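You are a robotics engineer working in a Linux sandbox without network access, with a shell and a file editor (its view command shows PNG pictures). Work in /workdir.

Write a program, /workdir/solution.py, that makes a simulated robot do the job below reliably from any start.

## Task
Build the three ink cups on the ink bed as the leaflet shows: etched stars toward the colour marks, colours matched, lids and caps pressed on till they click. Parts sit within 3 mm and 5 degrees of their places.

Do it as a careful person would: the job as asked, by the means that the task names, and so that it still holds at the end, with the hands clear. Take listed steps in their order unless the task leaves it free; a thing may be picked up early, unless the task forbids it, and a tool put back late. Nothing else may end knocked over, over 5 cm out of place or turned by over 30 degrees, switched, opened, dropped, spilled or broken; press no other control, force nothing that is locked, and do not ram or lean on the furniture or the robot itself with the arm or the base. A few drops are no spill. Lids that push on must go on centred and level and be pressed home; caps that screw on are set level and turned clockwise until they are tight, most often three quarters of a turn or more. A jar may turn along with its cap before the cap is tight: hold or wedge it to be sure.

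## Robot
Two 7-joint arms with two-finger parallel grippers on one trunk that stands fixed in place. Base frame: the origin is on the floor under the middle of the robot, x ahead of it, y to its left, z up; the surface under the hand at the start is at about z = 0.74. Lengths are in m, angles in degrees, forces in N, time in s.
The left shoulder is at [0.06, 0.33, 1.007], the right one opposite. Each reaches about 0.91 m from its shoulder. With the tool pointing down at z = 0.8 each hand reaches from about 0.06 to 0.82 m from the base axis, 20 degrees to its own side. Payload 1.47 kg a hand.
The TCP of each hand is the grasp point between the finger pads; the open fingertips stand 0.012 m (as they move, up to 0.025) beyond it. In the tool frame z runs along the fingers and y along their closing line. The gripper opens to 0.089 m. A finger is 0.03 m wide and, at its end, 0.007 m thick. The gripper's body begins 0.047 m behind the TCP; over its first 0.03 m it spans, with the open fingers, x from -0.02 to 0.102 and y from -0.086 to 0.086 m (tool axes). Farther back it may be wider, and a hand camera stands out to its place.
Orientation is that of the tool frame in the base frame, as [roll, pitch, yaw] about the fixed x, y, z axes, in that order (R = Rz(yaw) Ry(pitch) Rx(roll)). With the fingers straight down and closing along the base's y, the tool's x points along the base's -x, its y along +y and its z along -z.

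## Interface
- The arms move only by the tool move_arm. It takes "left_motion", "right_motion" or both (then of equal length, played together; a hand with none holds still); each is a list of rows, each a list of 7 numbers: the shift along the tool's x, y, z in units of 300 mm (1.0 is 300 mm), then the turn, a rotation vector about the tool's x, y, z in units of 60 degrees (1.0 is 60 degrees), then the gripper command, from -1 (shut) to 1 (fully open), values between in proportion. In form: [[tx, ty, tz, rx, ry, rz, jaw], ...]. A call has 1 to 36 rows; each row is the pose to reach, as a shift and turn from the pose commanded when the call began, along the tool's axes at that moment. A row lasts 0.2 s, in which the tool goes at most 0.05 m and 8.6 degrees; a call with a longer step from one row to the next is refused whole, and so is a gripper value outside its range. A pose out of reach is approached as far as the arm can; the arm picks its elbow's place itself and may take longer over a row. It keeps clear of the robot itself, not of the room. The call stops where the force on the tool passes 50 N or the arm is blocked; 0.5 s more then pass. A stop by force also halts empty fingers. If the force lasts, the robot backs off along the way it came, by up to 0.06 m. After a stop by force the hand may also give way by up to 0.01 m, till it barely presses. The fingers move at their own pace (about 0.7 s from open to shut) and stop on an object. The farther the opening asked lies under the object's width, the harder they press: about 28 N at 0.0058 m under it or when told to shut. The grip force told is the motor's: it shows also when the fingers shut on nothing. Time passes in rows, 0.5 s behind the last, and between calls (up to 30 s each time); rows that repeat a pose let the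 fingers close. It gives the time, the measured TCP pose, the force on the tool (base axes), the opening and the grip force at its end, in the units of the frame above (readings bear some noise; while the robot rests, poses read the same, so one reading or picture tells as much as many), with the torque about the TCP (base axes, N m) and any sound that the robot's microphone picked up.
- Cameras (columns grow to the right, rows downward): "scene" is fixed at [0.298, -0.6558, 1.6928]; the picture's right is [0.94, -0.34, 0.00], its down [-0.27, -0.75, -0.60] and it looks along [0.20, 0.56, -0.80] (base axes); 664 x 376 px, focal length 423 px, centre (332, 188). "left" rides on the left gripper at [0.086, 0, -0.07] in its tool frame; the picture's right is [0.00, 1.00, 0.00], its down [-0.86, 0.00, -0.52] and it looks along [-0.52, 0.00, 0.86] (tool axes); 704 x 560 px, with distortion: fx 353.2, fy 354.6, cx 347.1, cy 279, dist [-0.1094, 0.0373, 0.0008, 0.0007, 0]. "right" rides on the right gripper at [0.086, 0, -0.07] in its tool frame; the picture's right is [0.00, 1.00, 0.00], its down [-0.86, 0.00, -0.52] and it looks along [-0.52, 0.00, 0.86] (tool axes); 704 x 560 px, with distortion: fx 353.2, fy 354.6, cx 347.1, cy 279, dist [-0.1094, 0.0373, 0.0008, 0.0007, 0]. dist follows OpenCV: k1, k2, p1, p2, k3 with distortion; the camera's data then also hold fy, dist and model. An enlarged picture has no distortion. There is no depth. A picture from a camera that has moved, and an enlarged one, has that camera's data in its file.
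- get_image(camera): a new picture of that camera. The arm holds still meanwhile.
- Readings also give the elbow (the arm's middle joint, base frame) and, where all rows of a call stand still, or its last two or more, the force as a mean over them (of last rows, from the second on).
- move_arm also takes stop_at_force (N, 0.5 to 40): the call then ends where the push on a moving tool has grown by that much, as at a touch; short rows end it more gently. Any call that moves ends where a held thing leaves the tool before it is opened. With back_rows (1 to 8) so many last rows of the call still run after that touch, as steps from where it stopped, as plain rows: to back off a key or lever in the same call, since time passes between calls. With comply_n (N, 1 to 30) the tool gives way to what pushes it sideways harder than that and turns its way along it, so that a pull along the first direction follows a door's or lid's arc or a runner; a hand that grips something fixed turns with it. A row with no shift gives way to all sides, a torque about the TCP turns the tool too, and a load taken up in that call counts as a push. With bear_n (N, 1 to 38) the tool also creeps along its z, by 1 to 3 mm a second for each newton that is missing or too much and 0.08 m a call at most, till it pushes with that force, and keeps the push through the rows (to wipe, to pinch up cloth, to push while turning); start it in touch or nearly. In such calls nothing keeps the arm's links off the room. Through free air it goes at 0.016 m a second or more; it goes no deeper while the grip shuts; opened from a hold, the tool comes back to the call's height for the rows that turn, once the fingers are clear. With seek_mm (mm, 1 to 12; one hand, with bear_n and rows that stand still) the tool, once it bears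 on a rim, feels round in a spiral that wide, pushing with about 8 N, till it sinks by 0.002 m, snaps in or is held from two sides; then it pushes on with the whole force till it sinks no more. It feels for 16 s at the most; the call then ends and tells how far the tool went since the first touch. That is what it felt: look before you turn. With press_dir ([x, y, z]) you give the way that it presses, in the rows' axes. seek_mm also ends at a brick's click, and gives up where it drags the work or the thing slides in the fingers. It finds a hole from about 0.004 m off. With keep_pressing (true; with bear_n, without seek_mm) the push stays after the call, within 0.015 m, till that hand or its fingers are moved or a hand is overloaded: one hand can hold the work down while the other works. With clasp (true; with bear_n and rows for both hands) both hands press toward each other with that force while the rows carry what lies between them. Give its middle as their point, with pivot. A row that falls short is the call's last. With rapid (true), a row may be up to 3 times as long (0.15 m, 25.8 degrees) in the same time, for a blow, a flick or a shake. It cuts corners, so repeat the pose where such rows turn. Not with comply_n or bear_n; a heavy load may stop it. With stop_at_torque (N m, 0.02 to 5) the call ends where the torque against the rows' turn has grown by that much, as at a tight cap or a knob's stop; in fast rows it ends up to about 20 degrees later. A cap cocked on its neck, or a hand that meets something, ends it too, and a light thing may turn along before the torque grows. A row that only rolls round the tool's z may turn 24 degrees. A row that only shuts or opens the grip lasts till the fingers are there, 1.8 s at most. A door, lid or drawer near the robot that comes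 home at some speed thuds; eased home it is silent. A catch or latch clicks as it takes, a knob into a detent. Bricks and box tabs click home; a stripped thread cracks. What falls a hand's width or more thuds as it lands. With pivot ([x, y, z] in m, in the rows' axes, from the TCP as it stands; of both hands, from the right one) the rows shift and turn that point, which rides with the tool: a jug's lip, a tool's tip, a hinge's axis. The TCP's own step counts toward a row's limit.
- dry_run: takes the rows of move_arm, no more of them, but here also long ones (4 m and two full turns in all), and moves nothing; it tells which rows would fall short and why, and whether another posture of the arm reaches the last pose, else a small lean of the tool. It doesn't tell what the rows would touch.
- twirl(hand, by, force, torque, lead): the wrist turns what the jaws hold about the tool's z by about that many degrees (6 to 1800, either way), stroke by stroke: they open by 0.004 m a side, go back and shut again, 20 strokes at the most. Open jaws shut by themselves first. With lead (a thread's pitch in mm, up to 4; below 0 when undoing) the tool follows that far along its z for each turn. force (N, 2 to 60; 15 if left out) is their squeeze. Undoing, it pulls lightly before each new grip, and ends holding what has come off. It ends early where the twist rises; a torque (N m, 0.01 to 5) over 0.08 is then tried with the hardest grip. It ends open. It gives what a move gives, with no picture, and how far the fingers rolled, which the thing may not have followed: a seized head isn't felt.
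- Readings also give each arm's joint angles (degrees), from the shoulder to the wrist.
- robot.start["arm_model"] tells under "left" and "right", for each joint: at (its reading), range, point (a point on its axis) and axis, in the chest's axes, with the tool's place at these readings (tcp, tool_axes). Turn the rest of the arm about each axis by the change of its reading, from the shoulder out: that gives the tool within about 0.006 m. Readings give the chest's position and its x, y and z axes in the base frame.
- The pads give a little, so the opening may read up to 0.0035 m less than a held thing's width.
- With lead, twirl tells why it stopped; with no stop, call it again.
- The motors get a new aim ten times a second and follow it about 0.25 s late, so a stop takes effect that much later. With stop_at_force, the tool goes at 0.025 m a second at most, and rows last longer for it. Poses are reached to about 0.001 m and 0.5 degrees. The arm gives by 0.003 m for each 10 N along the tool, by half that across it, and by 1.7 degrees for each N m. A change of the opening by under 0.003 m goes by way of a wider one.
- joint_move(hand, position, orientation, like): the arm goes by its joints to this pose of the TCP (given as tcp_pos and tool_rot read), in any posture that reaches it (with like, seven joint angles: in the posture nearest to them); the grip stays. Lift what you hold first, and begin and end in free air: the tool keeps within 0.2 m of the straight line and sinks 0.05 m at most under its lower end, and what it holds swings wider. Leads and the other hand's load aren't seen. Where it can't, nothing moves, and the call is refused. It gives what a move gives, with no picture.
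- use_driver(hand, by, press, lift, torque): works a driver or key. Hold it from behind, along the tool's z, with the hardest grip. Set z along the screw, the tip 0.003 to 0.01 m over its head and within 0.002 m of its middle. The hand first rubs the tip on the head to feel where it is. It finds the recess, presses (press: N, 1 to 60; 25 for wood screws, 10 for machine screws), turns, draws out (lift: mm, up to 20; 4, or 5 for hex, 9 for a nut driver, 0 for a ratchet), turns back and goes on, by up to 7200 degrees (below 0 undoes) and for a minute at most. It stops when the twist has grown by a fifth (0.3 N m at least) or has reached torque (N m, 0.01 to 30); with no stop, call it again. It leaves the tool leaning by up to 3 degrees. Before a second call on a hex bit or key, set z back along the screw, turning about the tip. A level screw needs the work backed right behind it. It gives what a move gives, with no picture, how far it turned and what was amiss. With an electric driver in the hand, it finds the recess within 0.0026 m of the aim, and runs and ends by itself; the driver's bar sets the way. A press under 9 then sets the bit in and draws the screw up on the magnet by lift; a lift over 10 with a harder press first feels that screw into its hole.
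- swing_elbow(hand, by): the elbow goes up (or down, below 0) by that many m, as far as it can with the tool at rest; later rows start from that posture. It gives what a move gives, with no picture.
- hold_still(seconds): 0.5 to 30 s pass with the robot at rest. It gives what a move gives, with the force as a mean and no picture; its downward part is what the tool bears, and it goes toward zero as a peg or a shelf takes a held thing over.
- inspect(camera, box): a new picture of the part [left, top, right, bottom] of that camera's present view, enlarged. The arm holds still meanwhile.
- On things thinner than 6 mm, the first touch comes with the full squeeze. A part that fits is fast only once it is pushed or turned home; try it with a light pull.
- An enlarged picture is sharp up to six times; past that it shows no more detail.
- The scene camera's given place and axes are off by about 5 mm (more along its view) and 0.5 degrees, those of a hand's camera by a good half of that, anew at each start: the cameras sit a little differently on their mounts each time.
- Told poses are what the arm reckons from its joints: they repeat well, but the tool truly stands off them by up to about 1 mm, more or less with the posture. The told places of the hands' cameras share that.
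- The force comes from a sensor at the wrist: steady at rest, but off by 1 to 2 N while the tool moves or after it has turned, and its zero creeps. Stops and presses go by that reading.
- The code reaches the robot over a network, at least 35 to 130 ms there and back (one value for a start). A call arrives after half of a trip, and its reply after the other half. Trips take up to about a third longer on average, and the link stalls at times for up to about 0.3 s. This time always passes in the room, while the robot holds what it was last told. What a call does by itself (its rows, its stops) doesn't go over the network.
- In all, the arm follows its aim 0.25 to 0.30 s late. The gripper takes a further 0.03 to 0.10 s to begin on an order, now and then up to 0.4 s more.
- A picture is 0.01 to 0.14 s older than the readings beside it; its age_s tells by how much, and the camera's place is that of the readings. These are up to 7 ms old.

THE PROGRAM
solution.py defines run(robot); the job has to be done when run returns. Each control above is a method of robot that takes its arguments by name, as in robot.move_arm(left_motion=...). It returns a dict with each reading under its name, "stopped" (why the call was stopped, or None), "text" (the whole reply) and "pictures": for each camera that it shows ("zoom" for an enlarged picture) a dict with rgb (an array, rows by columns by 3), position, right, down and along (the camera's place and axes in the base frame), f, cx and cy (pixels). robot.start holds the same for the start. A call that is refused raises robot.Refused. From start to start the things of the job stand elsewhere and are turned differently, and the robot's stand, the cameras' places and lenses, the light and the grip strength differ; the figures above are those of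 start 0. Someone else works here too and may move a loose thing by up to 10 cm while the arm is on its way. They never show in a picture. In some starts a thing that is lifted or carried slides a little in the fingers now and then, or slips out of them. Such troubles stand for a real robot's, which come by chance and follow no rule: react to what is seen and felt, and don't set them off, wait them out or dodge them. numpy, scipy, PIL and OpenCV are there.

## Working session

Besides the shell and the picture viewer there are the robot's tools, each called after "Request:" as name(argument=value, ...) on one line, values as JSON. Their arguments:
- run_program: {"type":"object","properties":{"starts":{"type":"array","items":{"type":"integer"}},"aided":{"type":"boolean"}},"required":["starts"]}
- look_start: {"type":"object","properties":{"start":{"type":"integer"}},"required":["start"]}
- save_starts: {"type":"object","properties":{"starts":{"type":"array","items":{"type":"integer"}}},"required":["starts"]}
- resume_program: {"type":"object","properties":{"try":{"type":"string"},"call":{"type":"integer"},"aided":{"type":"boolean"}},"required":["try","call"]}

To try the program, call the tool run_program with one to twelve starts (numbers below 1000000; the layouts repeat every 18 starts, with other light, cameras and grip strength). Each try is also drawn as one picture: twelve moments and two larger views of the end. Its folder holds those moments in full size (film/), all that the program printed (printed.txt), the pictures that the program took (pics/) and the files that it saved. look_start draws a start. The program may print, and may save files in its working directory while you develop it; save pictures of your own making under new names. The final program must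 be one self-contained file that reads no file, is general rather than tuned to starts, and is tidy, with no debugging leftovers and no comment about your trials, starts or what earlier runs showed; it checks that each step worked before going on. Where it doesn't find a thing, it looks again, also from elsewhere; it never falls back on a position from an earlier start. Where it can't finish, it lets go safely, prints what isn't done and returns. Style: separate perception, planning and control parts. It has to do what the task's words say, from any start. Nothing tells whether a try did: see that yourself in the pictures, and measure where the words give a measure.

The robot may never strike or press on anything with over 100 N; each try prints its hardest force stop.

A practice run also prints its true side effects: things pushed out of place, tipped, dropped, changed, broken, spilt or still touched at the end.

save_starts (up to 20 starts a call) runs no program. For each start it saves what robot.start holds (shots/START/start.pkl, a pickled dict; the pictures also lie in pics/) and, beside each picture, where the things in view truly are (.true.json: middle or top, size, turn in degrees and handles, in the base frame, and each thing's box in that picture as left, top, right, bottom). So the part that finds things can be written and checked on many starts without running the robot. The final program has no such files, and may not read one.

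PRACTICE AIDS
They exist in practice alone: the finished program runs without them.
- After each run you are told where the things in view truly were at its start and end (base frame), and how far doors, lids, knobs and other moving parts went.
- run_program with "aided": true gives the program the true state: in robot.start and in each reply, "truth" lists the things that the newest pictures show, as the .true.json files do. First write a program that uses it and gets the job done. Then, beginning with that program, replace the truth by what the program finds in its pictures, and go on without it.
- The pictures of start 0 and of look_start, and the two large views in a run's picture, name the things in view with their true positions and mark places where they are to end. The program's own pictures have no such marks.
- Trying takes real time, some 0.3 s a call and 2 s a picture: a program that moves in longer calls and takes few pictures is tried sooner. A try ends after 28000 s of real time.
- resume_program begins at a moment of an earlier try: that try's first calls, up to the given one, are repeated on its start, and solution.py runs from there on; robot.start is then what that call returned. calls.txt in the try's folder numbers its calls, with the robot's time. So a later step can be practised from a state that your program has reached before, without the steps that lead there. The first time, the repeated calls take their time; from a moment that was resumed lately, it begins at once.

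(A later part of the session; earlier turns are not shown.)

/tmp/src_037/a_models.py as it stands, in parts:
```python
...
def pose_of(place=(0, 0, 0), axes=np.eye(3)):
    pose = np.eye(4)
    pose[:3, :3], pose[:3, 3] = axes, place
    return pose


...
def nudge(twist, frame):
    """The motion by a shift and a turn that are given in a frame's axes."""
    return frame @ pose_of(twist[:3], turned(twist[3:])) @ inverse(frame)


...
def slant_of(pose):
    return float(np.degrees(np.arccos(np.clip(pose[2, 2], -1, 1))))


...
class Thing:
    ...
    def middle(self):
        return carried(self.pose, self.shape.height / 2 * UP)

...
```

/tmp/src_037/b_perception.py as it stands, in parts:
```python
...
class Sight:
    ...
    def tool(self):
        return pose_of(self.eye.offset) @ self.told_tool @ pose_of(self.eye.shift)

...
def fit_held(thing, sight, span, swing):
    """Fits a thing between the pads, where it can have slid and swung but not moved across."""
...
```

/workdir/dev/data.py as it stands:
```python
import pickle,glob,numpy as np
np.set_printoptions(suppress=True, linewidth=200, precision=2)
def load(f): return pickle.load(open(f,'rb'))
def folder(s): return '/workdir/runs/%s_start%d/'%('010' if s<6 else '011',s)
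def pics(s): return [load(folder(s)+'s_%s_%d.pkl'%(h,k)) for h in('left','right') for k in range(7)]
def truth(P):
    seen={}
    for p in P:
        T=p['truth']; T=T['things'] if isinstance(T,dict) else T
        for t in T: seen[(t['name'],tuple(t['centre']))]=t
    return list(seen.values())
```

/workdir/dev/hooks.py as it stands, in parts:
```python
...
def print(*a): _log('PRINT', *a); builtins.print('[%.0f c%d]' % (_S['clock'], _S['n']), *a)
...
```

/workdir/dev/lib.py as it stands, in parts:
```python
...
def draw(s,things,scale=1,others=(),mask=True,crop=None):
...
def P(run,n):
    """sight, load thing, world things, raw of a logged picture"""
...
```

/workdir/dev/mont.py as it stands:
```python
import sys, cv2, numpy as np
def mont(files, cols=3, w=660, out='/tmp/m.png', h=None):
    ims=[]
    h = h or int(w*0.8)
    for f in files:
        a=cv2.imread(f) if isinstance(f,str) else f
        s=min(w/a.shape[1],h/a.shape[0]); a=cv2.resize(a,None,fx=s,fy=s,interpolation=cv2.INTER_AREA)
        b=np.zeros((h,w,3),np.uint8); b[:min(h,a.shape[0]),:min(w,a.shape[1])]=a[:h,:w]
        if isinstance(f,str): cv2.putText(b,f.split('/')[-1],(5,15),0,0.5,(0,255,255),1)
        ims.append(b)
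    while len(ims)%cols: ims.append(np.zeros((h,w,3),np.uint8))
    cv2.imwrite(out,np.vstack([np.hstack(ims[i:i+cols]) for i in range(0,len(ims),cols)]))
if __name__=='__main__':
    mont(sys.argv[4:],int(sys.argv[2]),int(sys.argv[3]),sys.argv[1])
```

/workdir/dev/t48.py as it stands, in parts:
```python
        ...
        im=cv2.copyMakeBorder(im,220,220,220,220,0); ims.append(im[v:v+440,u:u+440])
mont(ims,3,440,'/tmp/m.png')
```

```bash
cd /workdir/dev; cat hooks.py | head -120; cat lib.py; ls ../runs | tail -15; cat lg.sh
```

```text
# ---- practice hooks ----
import pickle, time, traceback, builtins
np.set_printoptions(suppress=True, linewidth=220, precision=1)
_LOG = open('log.txt', 'w', buffering=1); _S = {'clock': 0.0, 'n': 0, 'pic': 0, 't0': time.time(), 'truth': None}
def _log(*a): builtins.print('%6.1f %4.0fs c%d' % (_S['clock'], time.time() - _S['t0'], _S['n']), *a, file=_LOG)
def print(*a): _log('PRINT', *a); builtins.print('[%.0f c%d]' % (_S['clock'], _S['n']), *a)
class _Robot:
    def __init__(s, r): s.r = r; s.start = r.start; s.Refused = r.Refused
    def __getattr__(s, name):
        f = getattr(s.r, name)
        def call(**k):
            try: rep = f(**k)
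            except s.Refused as e: _S['refused'] = str(e)[:200]; raise
            _S['n'] += 1; _S['rep'] = rep; _S['clock'] = rep.get('clock', _S['clock']); return rep
        return call
def _wrap(cls, name, before=None, after=None):
    f = getattr(cls, name) if cls else globals()[name]
    def g(*a, **k):
        c = before(*a, **k) if before else None
        r = f(*a, **k)
        if after: after(r, c, *a, **k)
        return r
    if cls: setattr(cls, name, g)
    else: globals()[name] = g
_send = Arm.send
_NAME={'plate':'etched plate','frame':'cup frame','ring':'doctor ring','barrel':'cup barrel','core':'magnet core','lid':'cup lid','cap':'filler cap','bed':'ink bed'}
def _send2(arm, path, **o):
    t = _S['clock']; had = arm.load
    try: return _send(arm, path, **o)
    finally:
        rep = _S['rep']; h = arm.hand
        extra = [l[:230] for l in rep['text'].split('\n') if not l.startswith(('left_', 'right_', 'chest', 'clock', 'truth')) and 'as much as was asked' not in l and 'joints allow' not in l]
        tr = ''
        if rep.get('truth') is not None:
          try:
            for tt in [arm.held] if arm.load else []:
                oo = [x for x in rep['truth'] if x['name'] == _NAME[tt.shape.name] and np.linalg.norm(1000 * np.array(x['centre']) - tt.middle) < 25]
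                if oo: tr = 'err %s tilt %s' % ((tt.middle - 1000 * np.array(oo[0]['centre'])) @ turned(arm.stance[3] * UP), oo[0].get('tilt'))
            if had and not arm.load: tr = str([(x['centre'], x.get('tilt')) for x in rep['truth'] if x['name'] == _NAME[had.shape.name]])
          except Exception as ee: tr = 'hookerr %r' % ee
        if had and not arm.load: tr = 'SLIP %s %s' % (had.shape.name, tr)
        _log('   ', h[0], len(path), {k: v for k, v in o.items() if k != 'press_dir'} or '', arm.stance, 'dev', (arm.told - path[-1])[:3], 'w%.1f' % arm.width, 'F', np.array(rep[h + '_contact_force']), 'q', np.round(rep[h + '_joint angles']).astype(int), 'e%.0f' % (1000 * rep[h + '_elbow'][2]), 'dt%.1f' % (_S['clock'] - t), 'STOP' if rep['stopped'] else '', extra or '', tr)
Arm.send = _send2
def _pic(r, c, arm):
    _S['pic'] += 1; B = _S['builder']; w = B.world
    d = dict(r, hand=arm.hand, width=arm.width, eye=dict(arm.eye.__dict__), load=arm.load and (arm.load.shape.name, arm.load.pose), truth=_S['rep'].get('truth'), call=_S['n'],
             things=w and [(t.shape.name, t.pose, t.colour, t.built, t.lost) for t in w.things], table=w and (w.table.z, w.table.outline))
    d['rgb'] = cv2.imencode('.png', r['rgb'])[1]
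    pickle.dump(d, open('p%03d.pkl' % _S['pic'], 'wb')); _log('    picture', _S['pic'])
_wrap(Arm, 'picture', after=_pic)
def _tw(p): return twist_of(p)
_wrap(Builder, 'take', before=lambda b, c: _log('  take', c.thing, c.thing.pose[:3, 3], c.hand, 'cost %.1f' % c.cost, 'pick', b.arms[c.hand].reach.stance(c.pick), 'put', b.arms[c.hand].reach.stance(c.put), c.step or 'REST', 'slant %.0f -> %.0f' % (slant_of(c.thing.pose), slant_of(c.goal.pose)), 'w%.0f' % c.grip.width))
_wrap(Builder, 'insert', before=lambda b, arm, st, put, lee: (_log('  insert', put), _S['clock'])[1], after=lambda r, c, b, arm, st, put, lee: _log('  INSERTED', st.shape.name, r, 'off', arm.stance - put, 'lean %.0f' % put[4], _S.pop('felt', ''), 'dt %.1f' % (_S['clock'] - c)))
_wrap(Builder, 'survey', after=lambda r, c, b: [_log('bed', _tw(b.world.bed.pose), b.world.marks, [(str(t), t.pose[:2, 3].round().tolist(), round(float(t.score), 2)) for t in b.world.things])] + [_log(a.hand, 'mount', _tw(a.eye.swivel @ a.eye.mount @ inverse(a.eye.told_mount)), 'shift', a.eye.shift, 'offset', a.eye.offset) for a in b.arms.values()])
_wrap(None, 'fit_held', before=lambda t, s, *a: t.pose, after=lambda r, c, t, s, *a: _log('  held', t, r, '%.2f' % t.score, _tw(inverse(s.tool @ pose_of((0, 0, 15))) @ t.pose @ inverse(c) @ s.tool @ pose_of((0, 0, 15)))))
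def _sg(r, c, w, t, *a, **k):
    if k.get('share', 0) < 0.5 or r and r.score < CLEAR + 0.05: _log('  seen' if 'share' not in k else '  review', t, t.pose[:3, 3], r and '%.2f' % r.score, r and _tw(inverse(t.pose) @ r.pose)[5].round(1), r and (r.pose - t.pose)[:2, 3])
_wrap(World, 'sighting', after=_sg)
_wrap(None, 'take_stock', after=lambda r, c, wanted, *a: _log('  stock', {k.name: v for k, v in wanted.items()}, [(str(t), t.pose[:2, 3].round().tolist(), round(float(t.score), 2)) for t in r if len(r) < 8]))
_wrap(World, 'drift', after=lambda r, c, w, t, *a: _log('  DRIFT', r, [p for p, _ in _truth('lid') if abs(p[1] - t.pose[1, 3]) < 9]))
_wrap(World, 'seat_shown', after=lambda r, c, w, st, *a: _log('  seat', _tw(inverse(w.seat_of(st)) @ r)))
_wrap(Arm, 'swing', before=lambda arm, st: (np.round(arm.joints).astype(int), _S['clock']), after=lambda r, c, arm, st: _log('    SWING', arm.hand[0], r, st, 'dev', arm.stance - st, c[0], 'q', np.round(arm.joints).astype(int), 'dt%.1f' % (_S['clock'] - c[1]), '' if r else _S.get('refused')))
_wrap(Step, 'is_felt_home', after=lambda r, c, st, t, h, lee: _S.update(felt=(round(float(t), 1), round(float(h), 1))))
_wrap(Step, 'is_done_by', after=lambda r, c, st, part, seat, lee: gap(part.pose, seat) < 20 and _log('  SITS', part, r, _tw(inverse(seat) @ part.pose), 'score %.2f' % part.score, lee))
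def _truth(name): return [(np.round(1000 * np.array(x['centre'])).astype(int).tolist(), x.get('tilt')) for x in _S['rep'].get('truth') or [] if x['name'] == _NAME[name]]
_wrap(World, 'find', before=lambda w, t, *a: (t.middle, time.time()), after=lambda r, c, w, t, *a: _log('  FIND', t, 'from', c[0], 'LOST' if t.lost else 'at %s slant %.0f score %.2f' % (t.middle, slant_of(t.pose), _S['hunt'].score), '%.0fs' % (time.time() - c[1]), _truth(t.shape.name)))
_wrap(Hunt, 'best', after=lambda r, c, *a: _S.update(hunt=r))
_wrap(Planner, 'next_carry', before=lambda *a: time.time(), after=lambda r, c, *a: _log('PLAN %.1fs' % (time.time() - c)))
_wrap(Builder, 'touch_bed', after=lambda r, c, b, arm: _log('  TOUCH', [round(float(t.height - b.world.bed.pose[2, 3]), 2) for t in r]))
_wrap(Builder, '__init__', before=lambda b, r: _S.update(builder=b))
_run = run
def run(robot):
    try: _run(_Robot(robot))
    except Exception: _log(traceback.format_exc()); raise
    _log('END')
import sys,glob; sys.path.insert(0,'/workdir/dev')
for _f in sorted(glob.glob('/workdir/src/[a-y]_*.py')): exec(compile(open(_f).read(),_f,'exec'),globals())
from data import *
from mont import mont
import time
def eye_of(p):
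    h=p['hand']; r=p['rep']; T=pose_of(np.array(r[h+'_tcp_pos'])*1000,Rotation.from_euler('xyz',r[h+'_tool_rot'],degrees=True).as_matrix())
    return Eye(inverse(T)@camera_pose(p))
def sights_of(P,eyes=None):
    eyes={} if eyes is None else eyes
    for h in {p['hand'] for p in P}-set(eyes):
        Q=[p for p in P if p['hand']==h]; eyes[h]=eye_of(Q[0]); eyes[h].adjust(Q)
    return [Sight(p,eyes[p['hand']],p['rep'][p['hand']+'_grip_width']*1000) for p in P],eyes
def draw(s,things,scale=1,others=(),mask=True,crop=None):
    im=cv2.resize(np.clip(s.image,0,255).astype(np.uint8)[:,:,::-1],None,fx=scale,fy=scale,interpolation=cv2.INTER_CUBIC)
    if mask: cv2.drawContours(im,cv2.findContours(cv2.resize(s.clear,None,fx=scale,fy=scale,interpolation=0),cv2.RETR_LIST,cv2.CHAIN_APPROX_SIMPLE)[0],-1,(255,0,255),1)
    U=[]
    for t in things:
        tr=Trace(s,t,others)
        if not len(tr.edges): continue
        u=(tr.lay(t.pose)[1]+0.5)*scale-0.5; w=tr.match(t.pose,0.4)[3]; U.append(u)
        for a,b in zip(u,w): cv2.circle(im,tuple(int(x*16) for x in a),14,(0,255,0) if b>0.3 else (0,0,255),-1,cv2.LINE_AA,4)
        if crop is None: cv2.putText(im,'%s %.2f'%(t,t.score),tuple(int(x) for x in u.min(0)),0,0.45,(0,255,255),1)
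    if crop is not None and U:
        U=np.vstack(U); a=np.maximum(U.min(0)-crop,0).astype(int); b=(U.max(0)+crop).astype(int); im=im[a[1]:b[1],a[0]:b[0]].copy()
        cv2.putText(im,'%.2f'%things[0].score,(2,14),0,0.5,(0,255,255),1)
    return im

import pickle
SH={s.name:s for s in (BED,PLATE,FRAME,LEAFLET,RING,BARREL,CORE,LID,CAP)}
def rundir(r):
    return r if '/' in str(r) else sorted(glob.glob('/workdir/runs/%s*'%r))[0]
def P(run,n):
    """sight, load thing, world things, raw of a logged picture"""
    d=pickle.load(open('%s/p%03d.pkl'%(rundir(run),n),'rb')); d['rgb']=cv2.imdecode(d['rgb'],1)
    e=Eye(d['eye']['told_mount']); e.__dict__.update(d['eye'])
    s=Sight(d,e,d['width'])
    things=[Thing(SH[t[0]],t[1],t[2],1.0,t[3],t[4]) for t in d['things'] or []]
    load=d['load'] and Thing(SH[d['load'][0]],s.tool@d['load'][1])
    return s,load,things,d
034_start101
035_start101
036_start101
037_start110
037_start111
037_start112
037_start113
037_start114
037_start115
037_start116
037_start117
037_start118
037_start119
037_start120
037_start121
#!/bin/bash
# lg.sh rundir from to : log lines between call numbers, short
awk -v a=$2 -v b=$3 '{c=substr($3,2)+0; if (c>=a && c<=b) print}' /workdir/runs/$1/log.txt | sed -E 's/^ *([0-9.]+) +[0-9]+s /\1 /; s/ +/ /g; s/q \[[^]]*\] //; s/; the commanded pose is now the measured one//' | cut -c1-${4:-330}
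```

```bash
cd /workdir/dev; grep -n "held .* False" ../runs/03[0-7]*/log.txt | cut -c1-200 | head -60; grep -n -B3 -A40 "held .*barrel False" ../runs/037_start121/log.txt | grep -E "picture|held|PRINT|INSERTED|take|FIND" | cut -c1-200 | head -60
```

```text
../runs/031_start26/log.txt:87: 884.7 1222s c74   held core False 0.55 [-0. -0.  0.  0. -0. -0.]
../runs/031_start26/log.txt:88: 884.7 1222s c74   held core False 0.55 [-0. -0.  0.  0. -0. -0.]
../runs/033_start106/log.txt:363: 520.8  699s c244   held core False 0.61 [-0.  0. -0. -0.  0.  0.]
../runs/033_start106/log.txt:364: 520.8  699s c244   held core False 0.61 [-0.  0. -0. -0.  0.  0.]
../runs/037_start117/log.txt:350: 571.4  861s c249   held yellow barrel False 0.26 [-2.2 -0.1  3.5 -0.  -0.1  0. ]
../runs/037_start121/log.txt:240: 361.4  626s c166   held yellow barrel False 0.18 [-1.8 -0.1  3.   0.  -0.3  0. ]
../runs/037_start121/log.txt:241: 361.4  626s c166   held yellow barrel False 0.32 [ -0.9   0.    5.    0.  -20.   -0. ]
../runs/037_start121/log.txt:249: 366.9  639s c170   held yellow barrel False 0.19 [-0.6  0.  -0.  -0.  -9.   0. ]
../runs/037_start121/log.txt:250: 366.9  640s c170   held yellow barrel False 0.25 [ -1.    0.1   1.1   0.  -22.5  -0. ]
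../runs/037_start121/log.txt:258: 372.4  653s c174   held yellow barrel False 0.18 [-0.   0.   0.  -0.  -6.9  0. ]
../runs/037_start121/log.txt:259: 372.4  653s c174   held yellow barrel False 0.24 [ -0.1   0.1   2.   -0.  -19.1   0. ]
../runs/037_start121/log.txt:267: 377.7  667s c178   held yellow barrel False 0.17 [-0.3 -0.  -0.1 -0.  -7.5  0. ]
../runs/037_start121/log.txt:268: 377.7  667s c178   held yellow barrel False 0.23 [ -1.2   0.1   1.9   0.  -22.3  -0. ]
../runs/037_start121/log.txt:277: 385.8  686s c182   held yellow barrel False 0.20 [ 0.3 -0.  -0.  -0.  -9.5  0. ]
../runs/037_start121/log.txt:278: 385.8  686s c182   held yellow barrel False 0.19 [  2.8  -0.1  -1.    0.  -13.   -0. ]
239- 361.4  626s c166     picture 41
240: 361.4  626s c166   held yellow barrel False 0.18 [-1.8 -0.1  3.   0.  -0.3  0. ]
241: 361.4  626s c166   held yellow barrel False 0.32 [ -0.9   0.    5.    0.  -20.   -0. ]
246- 365.0  633s c168   INSERTED barrel False off [ 0.3 -0.5 16.7 -0.   0.1  0.1] lean 10  dt 3.6
248- 366.9  639s c170     picture 42
249: 366.9  639s c170   held yellow barrel False 0.19 [-0.6  0.  -0.  -0.  -9.   0. ]
250: 366.9  640s c170   held yellow barrel False 0.25 [ -1.    0.1   1.1   0.  -22.5  -0. ]
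255- 370.5  647s c172   INSERTED barrel False off [ 0.5 -0.4 17.2 -0.1 -0.1  0. ] lean 10  dt 3.6
257- 372.4  653s c174     picture 43
258: 372.4  653s c174   held yellow barrel False 0.18 [-0.   0.   0.  -0.  -6.9  0. ]
259: 372.4  653s c174   held yellow barrel False 0.24 [ -0.1   0.1   2.   -0.  -19.1   0. ]
264- 375.9  661s c176   INSERTED barrel False off [ 1.2 -0.4 17.2 -0.   0.1  0.1] lean 10  dt 3.5
266- 377.7  667s c178     picture 44
267: 377.7  667s c178   held yellow barrel False 0.17 [-0.3 -0.  -0.1 -0.  -7.5  0. ]
268: 377.7  667s c178   held yellow barrel False 0.23 [ -1.2   0.1   1.9   0.  -22.3  -0. ]
273- 381.2  674s c180   INSERTED barrel False off [ 0.7 -0.5 17.5 -0.   0.1  0.1] lean 10  dt 3.5
274- 381.2  674s c180 PRINT Trying again: the yellow barrel did not go home.
276- 385.8  686s c182     picture 45
277: 385.8  686s c182   held yellow barrel False 0.20 [ 0.3 -0.  -0.  -0.  -9.5  0. ]
278: 385.8  686s c182   held yellow barrel False 0.19 [  2.8  -0.1  -1.    0.  -13.   -0. ]
283- 392.2  697s c187     picture 46
285- 395.4  702s c189     picture 47
287- 401.1  710s c191     picture 48
288- 401.1  719s c191   FIND yellow barrel from [479.9  79.  760.5] at [476.6  79.4 763.9] slant 90 score 0.62 9s [([755, 225, 761], 0), ([774, 307, 761], 0), ([477, 80, 765], 90)]
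290- 401.1  722s c191   take yellow barrel [458.3  90.6 763.9] right cost 4.4 pick [485.7  73.8 770.1 148.6  50.   -0. ] put [438.9  85.9 771.1 100.  -40.    0. ] REST slant 90 -> 0 w50
294- 421.7  742s c195     picture 49
300- 434.9  768s c200     picture 50
301- 434.9  768s c200   held yellow barrel True 0.73 [ 0.  -0.   1.2 -0.  -0.2  0. ]
306- 439.5  776s c203   take yellow barrel [440.4  80.  739. ] right cost 0.5 pick [440.4  80.  783.6  44.4  -0.   -0. ] put [670.  -88.2 815.6  26.3  -0.    0. ] the barrel of the right cup slant 0 -
309- 444.4  785s c206     picture 51
315- 456.2  803s c211     picture 52
316- 456.2  803s c211   held yellow barrel True 0.81 [-0.6  0.1 -0.4  0.  -0.4 -0. ]
```

```bash
cd /workdir/dev; cat > t50.py <<'E'
from lib import *
ims=[]
for run,n in (('037_start121',41),('037_start121',42),('037_start121',45)):
    s,load,things,d=P(run,n)
    for span,sw in ((16,90),(20,100)):
        h=replace(load); t=time.time(); r=fit_held(h,s,span,sw)
        tr=[(x['centre'],x.get('tilt')) for x in d['truth'] if x['name']=='cup barrel']
        print(n,span,sw,r,'%.2f'%h.score,h.middle.round(1),'slant %.0f'%slant_of(h.pose),'%.1fs'%(time.time()-t),tr)
    ims.append(draw(s,[h]))
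cv2.imwrite('/tmp/m.png',np.hstack(ims[:2]))
E
OMP_NUM_THREADS=1 python3 t50.py
```

```text
41 16 90 False 0.35 [658.2 -80.1 872.5] slant 21 0.1s [([0.755, 0.225, 0.761], 0), ([0.774, 0.307, 0.761], 0), ([0.651, -0.074, 0.871], 61)]
41 20 100 False 0.33 [658.2 -80.1 872.5] slant 21 0.1s [([0.755, 0.225, 0.761], 0), ([0.774, 0.307, 0.761], 0), ([0.651, -0.074, 0.871], 61)]
42 16 90 False 0.25 [656.8 -80.3 876.5] slant 25 0.1s [([0.755, 0.225, 0.761], 0), ([0.774, 0.307, 0.761], 0), ([0.649, -0.074, 0.873], 70)]
42 20 100 False 0.25 [656.8 -80.2 876.5] slant 25 0.1s [([0.755, 0.225, 0.761], 0), ([0.774, 0.307, 0.761], 0), ([0.649, -0.074, 0.873], 70)]
45 16 90 False 0.24 [478.5  79.8 775.2] slant 15 0.1s [([0.755, 0.225, 0.761], 0), ([0.774, 0.307, 0.761], 0), ([0.467, 0.087, 0.77], 70)]
45 20 100 False 0.24 [478.5  79.8 775.2] slant 15 0.1s [([0.755, 0.225, 0.761], 0), ([0.774, 0.307, 0.761], 0), ([0.467, 0.087, 0.77], 70)]
```

View /tmp/m.png

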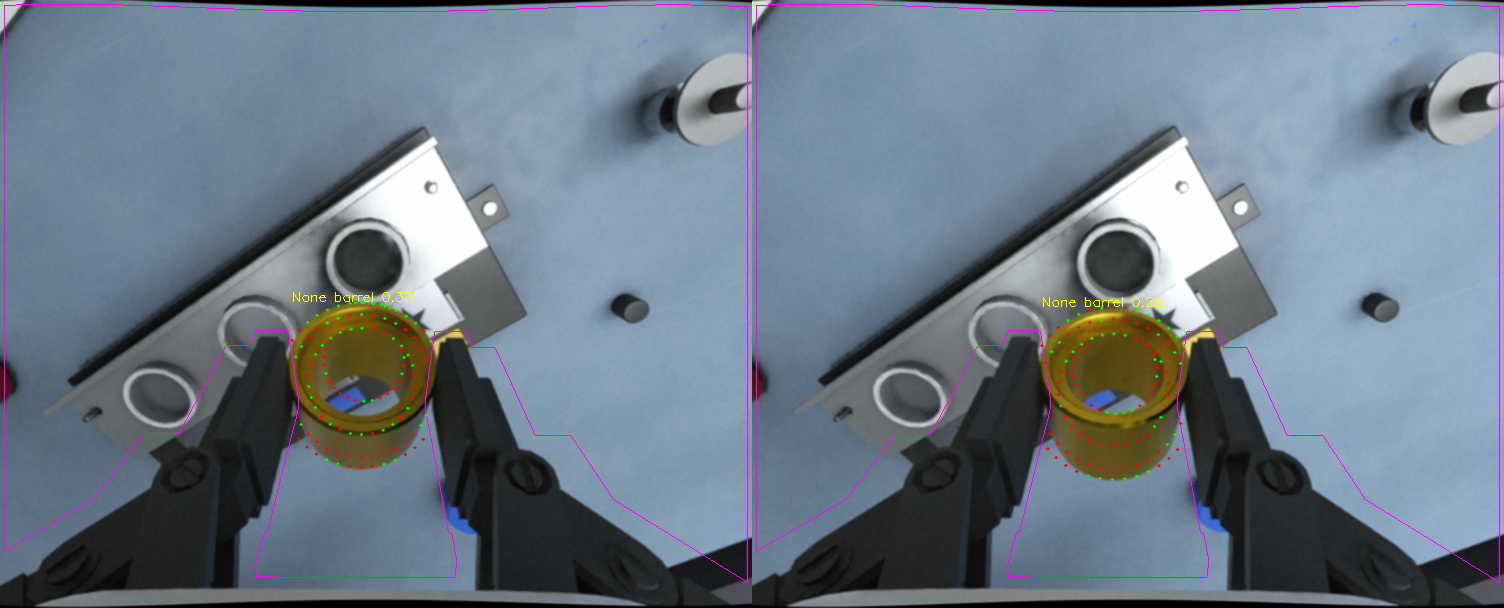

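```bash
cd /workdir; sed -n 155,285p src/b_perception.py
```

```text
    return name if chroma @ HUES[name] > (0.2 if name == 'blue' else 0.45) else None


class Trace:
    """The edges of a thing that one picture should show."""

    def __init__(self, sight, thing, others=()):
        self.sight = sight
        edges = thing.shape.edges_from(carried(inverse(thing.pose), sight.camera[:3, 3]))
        points, hiding = carried(thing.pose, edges[:, :3]), [other for other in others if other is not thing]
        seen, self.share = sight.shows(points), 0.0
        if seen.any():
            facing = sight.is_open_to(points, [thing])
            seen &= facing
            seen[seen] = sight.is_open_to(points[seen], hiding)
            self.share = seen.sum() / max(facing.sum(), 1)
        self.edges = edges[seen]

    def rebase(self, pose):
        """Takes the edges into the frame in which the thing has this pose."""
        self.edges = np.c_[carried(pose, self.edges[:, :3]), self.edges[:, 3:] @ pose[:3, :3].T]
        return self

    def lay(self, pose):
        """The edges' points, pixels, normals in the picture and mm per pixel."""
        points = carried(pose, self.edges[:, :3])
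        pixels, scale = self.sight.project(points)
        along = self.sight.project(points + 0.1 * self.edges[:, 3:] @ pose[:3, :3].T)[0] - pixels
        along /= np.linalg.norm(along, axis=1, keepdims=True) + 1e-9
        return points, pixels, along[:, ::-1] * [-1, 1], scale

    def overlap(self, pose, shifts):
        """For each shift of the thing, how well the picture's edges lie on its own."""
        points, _, normals, _ = self.lay(pose)
        camera = self.sight.camera
        points, shifts = carried(inverse(camera), points).astype(np.float32), shifts @ camera[:3, :3]
        x, y, depth = (points[:, k] + shifts[:, k, None].astype(np.float32) for k in range(3))
        scale, (column, row) = self.sight.f / np.maximum(depth, 1), self.sight.centre.tolist()
        found = cv2.remap(self.sight.field, column + x * scale, row + y * scale, cv2.INTER_LINEAR)
        return found.reshape(len(shifts), -1) @ doubled(normals).ravel().astype(np.float32)

    def match(self, pose, reach):
        """For each edge point the nearest clear edge: its offset in mm, and its strength."""
        points, pixels, normals, scale = self.lay(pose)
        spread = np.maximum(reach / scale, 0.9)[:, None]
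        offsets = np.arange(-np.ceil(2 * spread.max()) - 1, np.ceil(2 * spread.max()) + 1.1, 0.5)
        across = pixels[:, None] + normals[:, None] * offsets[:, None]
        along = (normals[:, ::-1] * [1, -1])[:, None]
        profile = sum(sampled(self.sight.image, across + k * along, cv2.INTER_CUBIC) for k in (-1.5, 0, 1.5)) / 3
        slope = np.linalg.norm(profile[:, 2:] - profile[:, :-2], axis=2)
        before, peak, after = slope[:, :-2], slope[:, 1:-1], slope[:, 2:]
        offsets = offsets[2:-2] + 0.25 * (before - after) / np.minimum(before - 2 * peak + after, -1e-6)
        aligned = np.einsum('nsk,nk->ns', sampled(self.sight.field, across[:, 2:-2]), doubled(normals))
        strength = np.maximum(aligned, 0) * ((peak >= before) & (peak > after))
        best = np.arange(len(points)), (strength * np.sqrt(peak) * np.exp(-0.5 * (offsets / spread) ** 2)).argmax(1)
        offset = np.where(strength[best] > 0, offsets[best], 0)
        return points, normals, offset * scale, strength[best] / (1 + (offset / spread[:, 0]) ** 4)

    def evidence(self, pose, frame, reach):
        """Normal equations for the twist, in a frame, that lays the edges on the picture's."""
        points, normals, offset, weight = self.match(pose, reach)
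        camera = self.sight.camera
        local = carried(inverse(camera), points)
        pull = np.c_[normals, -(normals * local[:, :2]).sum(1) / local[:, 2]] @ camera[:3, :3].T @ frame[:3, :3]
        rows = np.c_[pull, np.radians(np.cross(carried(inverse(frame), points), pull))]
        return rows.T @ (rows * weight[:, None]), rows.T @ (offset * weight), weight.sum()


def traces_of(thing, sights, others=(), share=0.24):
    """The thing's traces in those pictures that should show such a share of its edges."""
    traces = [Trace(sight, thing, others) for sight in sights]
    return [trace for trace in traces if trace.share >= share]


def slide(thing, traces, shifts, turns=(np.eye(4),), reluctance=2.0):
    """Moves a thing by that one of the turns and shifts which suits the pictures best; small ones win ties."""
    scores = np.array([sum(trace.overlap(turn @ thing.pose, shifts) for trace in traces) for turn in turns])
    lengths = np.linalg.norm(shifts, axis=1)
    angles = np.linalg.norm([twist_of(turn)[3:] for turn in turns], axis=1, keepdims=True)
    scores -= reluctance * (lengths / lengths.max() + angles / max(angles.max(), 1))
    turn, shift = np.unravel_index(scores.argmax(), scores.shape)
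    thing.pose = pose_of(shifts[shift]) @ turns[turn] @ thing.pose


def refine(thing, traces, frame, freedom, reaches=(1.5, 1.0, 0.6, 0.4, 0.4)):
    """Fits a thing's pose to the pictures; freedom is its spread of shift and turn in the frame."""
    start, twist, stiffness = thing.pose, np.zeros(6), np.diag(1 / np.square(freedom))
    for reach in reaches:
        weights, pull, support = map(sum, zip(*(trace.evidence(thing.pose, frame, reach) for trace in traces)))
        twist = twist + np.linalg.solve(weights + stiffness, pull - stiffness @ twist)
        thing.pose = nudge(twist, frame) @ start
    thing.score = support / sum(len(trace.edges) for trace in traces)


def grid(span, step, first=(1, 0, 0), second=(0, 1, 0)):
    steps = np.arange(-int(span / step), int(span / step) + 1) * step
    return np.array([a * np.asarray(first) + b * np.asarray(second) for a in steps for b in steps])


def locate(thing, sights, others=(), span=5.0, swing=4.0, share=0.24, rise=0.01):
    """Fits a thing's place and yaw near its present pose; tells whether it was in view at all."""
    traces = traces_of(thing, sights, others, share)
    if not traces:
        return False
    frame, shows_yaw = pose_of(thing.middle), not thing.shape.is_round or 20 < slant_of(thing.pose) < 160
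    yaws = np.linspace(-swing, swing, 2 * int(swing * thing.shape.radius / 120) + 3) if shows_yaw else [0]
    slide(thing, traces, grid(span, max(1.0, span / 10)), [nudge(np.r_[0, 0, 0, 0, 0, yaw], frame) for yaw in yaws])
    refine(thing, traces, frame, (10, 10, rise, 0.001, 0.001, 10 if shows_yaw else 0.001))
    return True


def settle(thing, sights, others=(), tilts=()):
    """Fits a thing's height and tilt too, trying these tilts first; tells whether it was in view at all."""
    traces = traces_of(thing, sights, others)
    frame = thing.pose @ pose_of(thing.shape.level * UP)
    if traces and tilts:
        axes = circle(1, 0, count=12)[:, :3]
        turns = [nudge(np.r_[0, 0, 0, tilt * axis], frame) for tilt in tilts for axis in axes] + [np.eye(4)]
        slide(thing, traces, np.vstack([grid(2.6, 1.3) + z * UP for z in np.arange(-4.5, 5, 1.5)]), turns)
        return settle(thing, sights, others)
    if traces:
        refine(thing, traces, frame, (5, 5, 3, 5, 5, 0.001 if thing.shape.is_round else 5))
    return bool(traces)


def bears_out(seen, thing):
    """Whether a thing shows clearly, or nearly as clearly as when it was found."""
    return seen.score > min(CLEAR, 0.75 * thing.score)


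def skin_tone(thing, sights, points=None):
```

```bash
cd /workdir/dev; cat > t50.py <<'E'
from lib import *
ims=[]
for run,n in (('037_start121',41),('037_start121',42),('037_start121',44),('037_start121',45),('037_start121',50),('037_start121',52)):
    s,load,things,d=P(run,n)
    tr=[(x['centre'],x.get('tilt')) for x in d['truth'] if x['name']=='cup barrel']
    print(n,tr)
    for pre,span,sw in ((0,16,45),(-65,16,25),(65,16,25),(-55,16,35),(55,16,35)):
        fr=s.tool@pose_of((0,0,15))
        h=replace(load,pose=nudge(np.r_[0,0,0,0,pre,0],fr)@load.pose); t=time.time(); r=fit_held(h,s,span,sw)
        print('   ',pre,span,sw,r,'%.2f'%h.score,h.middle.round(1),'slant %.0f'%slant_of(h.pose),'%.1fs'%(time.time()-t))
E
OMP_NUM_THREADS=1 python3 t50.py; grep -n "def way_out" -A40 ../src/c_planning.py; grep -n "def stance_to_hold" -A22 ../src/c_planning.py
```

```text
41 [([0.755, 0.225, 0.761], 0), ([0.774, 0.307, 0.761], 0), ([0.651, -0.074, 0.871], 61)]
    0 16 45 False 0.32 [658.4 -80.3 872.5] slant 20 0.0s
    -65 16 25 True 0.60 [650.9 -75.  869.8] slant 61 0.0s
    65 16 25 False 0.20 [655.5 -78.2 875.9] slant 40 0.0s
    -55 16 35 True 0.61 [650.9 -75.  869.8] slant 61 0.0s
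    55 16 35 False 0.28 [656.8 -79.1 880.4] slant 30 0.0s
42 [([0.755, 0.225, 0.761], 0), ([0.774, 0.307, 0.761], 0), ([0.649, -0.074, 0.873], 70)]
    0 16 45 False 0.25 [657.  -80.4 876.4] slant 23 0.0s
    -65 16 25 True 0.60 [648.8 -74.7 871.1] slant 69 0.0s
    65 16 25 False 0.21 [664.9 -85.5 888.3] slant 65 0.0s
    -55 16 35 True 0.63 [649.2 -75.  871.8] slant 69 0.0s
    55 16 35 False 0.23 [654.8 -78.8 881. ] slant 29 0.0s
44 [([0.755, 0.225, 0.761], 0), ([0.774, 0.307, 0.761], 0), ([0.648, -0.074, 0.873], 69)]
    0 16 45 False 0.23 [655.9 -80.  876. ] slant 22 0.1s
    -65 16 25 True 0.65 [648.3 -74.8 872.3] slant 69 0.0s
    65 16 25 False 0.20 [653.7 -78.5 880.8] slant 43 0.0s
    -55 16 35 True 0.64 [648.3 -74.8 872.2] slant 69 0.0s
    55 16 35 False 0.23 [654.2 -78.9 882.5] slant 30 0.0s
45 [([0.755, 0.225, 0.761], 0), ([0.774, 0.307, 0.761], 0), ([0.467, 0.087, 0.77], 70)]
    0 16 45 False 0.19 [479.7  79.3 776.3] slant 13 0.1s
    -65 16 25 True 0.59 [467.1  86.6 768.8] slant 70 0.0s
    65 16 25 False 0.18 [485.9  75.6 787.5] slant 65 0.0s
    -55 16 35 True 0.59 [467.5  86.3 769.6] slant 70 0.0s
    55 16 35 False 0.22 [474.   82.5 780.5] slant 23 0.0s
50 [([0.755, 0.225, 0.761], 0), ([0.774, 0.307, 0.761], 0), ([0.441, 0.081, 0.775], 1)]
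    0 16 45 True 0.74 [441.   80.1 773.9] slant 0 0.0s
    -65 16 25 False 0.12 [441.5  78.  770.7] slant 71 0.0s
    65 16 25 False 0.13 [442.6  71.2 770.9] slant 69 0.0s
    -55 16 35 False 0.09 [441.4  78.2 767.9] slant 71 0.0s
    55 16 35 False 0.28 [442.6  71.2 769.2] slant 24 0.0s
52 [([0.755, 0.225, 0.761], 0), ([0.774, 0.307, 0.761], 0), ([0.671, -0.089, 0.878], 0)]
    0 16 45 True 0.81 [671.1 -89.3 876.8] slant 1 0.0s
    -65 16 25 False 0.25 [664.3 -92.8 880.7] slant 61 0.1s
    65 16 25 False 0.14 [682.8 -83.4 884.5] slant 58 0.0s
    -55 16 35 False 0.18 [671.5 -89.1 883.5] slant 58 0.0s
    55 16 35 False 0.15 [680.6 -84.6 883.1] slant 55 0.0s
449:    def way_out(self, hand, thing, grip):
450-        """A carry by which a hand sets what it holds down on the table, upright if it can."""
451-        source = InHand(hand, thing, grip)
452-        return next((carry for tilt in REST_TILTS[thing.shape] for carry in self.ways_down(source, tilt)), None)
453-
454-    def huddle(self, parts):
455-        """The loose things close to those of the parts that no hand can take as it must, and then these parts."""
456-        parts = [part for part in parts if not self.can_take(part)]
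457-        return [other for other in self.world.loose()
458-                if any(other is not part and other.distance_from(part) < 60 for part in parts)] + parts
459-
460-    def next_step(self, stage):
461-        """The row is filled from the end that is farther from the parts."""
462-        offsets = [part.middle[1] - self.world.bed.pose[1, 3] for step in stage for part in self.world.parts_for(step)]
463-        middle = [step for step in stage if step.station == 1 and len(stage) < 3]
464-        return (middle or stage)[-1 if sum(offsets) > 0 else 0]
465-
466-    def next_carry(self, stages):
467-        """What to do next: stand fallen parts up, make way, fit a part, or else clear the room round one."""
468-        world, step = self.world, self.next_step(stages[0])
469-        fallen = [part for part in world.loose() if world.is_astray(part) and part.shape is not FRAME]
470-        carry = self.tidying(sorted(fallen, key=lambda part: -part.middle[2]))
471-        if carry is None and step.shape is not PLATE:
472-            carry = self.making_way(stages)
473-        parts = world.parts_for(step)
474-        return (carry or self.fitting(step, filter(world.is_astray, parts)) or self.fitting(step, parts)
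475-                or self.tidying(self.huddle(parts)))
476-
477-    # Pulls
478-
479-    def pulls_by(self, hand, plate, place):
480-        """The ways in which a hand can draw a plate, by a place on its top, to where it can be taken."""
481-        reach, others = self.reaches[hand], [other for other in self.world.things if other is not plate]
482-        pose = min((pinch(place, 0, reach.heading(place), lean) for lean in (35, 45, 55)), key=reach.cost)
483-        press = reach.stance(pose)
484-        for turn, length in product((0, -35, 35, -70, 70), (50, 75, 100)):
485-            way = -length * turned((press[3] + turn) * UP)[:, 0]
486-            shifts = np.linspace(0, 1, 6)[:, None] * way
487-            swept = carried(plate.pose, PLATE.outline[:, :3]) + shifts[1:, None]
488-            room = min(other.plan_distance(swept).min() for other in others)
489-            if room > 5 and all(self.can_stand(hand, shifted(press, shift), 0, plate) for shift in shifts):
566:def stance_to_hold(load, pose, like):
567-    """The stance at which a held thing has a pose; a round one may be turned so as to keep the azimuth."""
568-    stance = stance_of(pose @ inverse(load.pose), like[3])
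569-    if load.shape.is_round:
570-        turn = nudge(np.r_[0, 0, 0, 0, 0, like[3] - stance[3]], pose_of(pose[:3, 3]))
571-        stance = stance_of(turn @ pose @ inverse(load.pose), like[3])
572-    return stance
573-
574-
575-def approach_to(pick, thing, grip):
576-    """The stance just over a thing from which the open fingers come down along its sides."""
577-    pose = tool_pose(pick)
578-    across = (pose @ inverse(grip.entry) @ grip.hold)[:3, 1]
579-    rise = thing.corners[:, 2].max() - carried(pose, np.vstack(finger_pieces(grip.width)[:2]))[:, 2].min()
580-    return shifted(pick, min(rise + 12, 90) * (UP - across * across[2]))
581-
582-
583-def viewpoint(point, azimuth, lean, distance):
584-    """The stance at which a point lies in the middle of the hand's picture."""
585-    return np.r_[point - attitude(azimuth, lean) @ (CAMERA_PLACE + distance * CAMERA_ALONG), azimuth, lean, 0]
```

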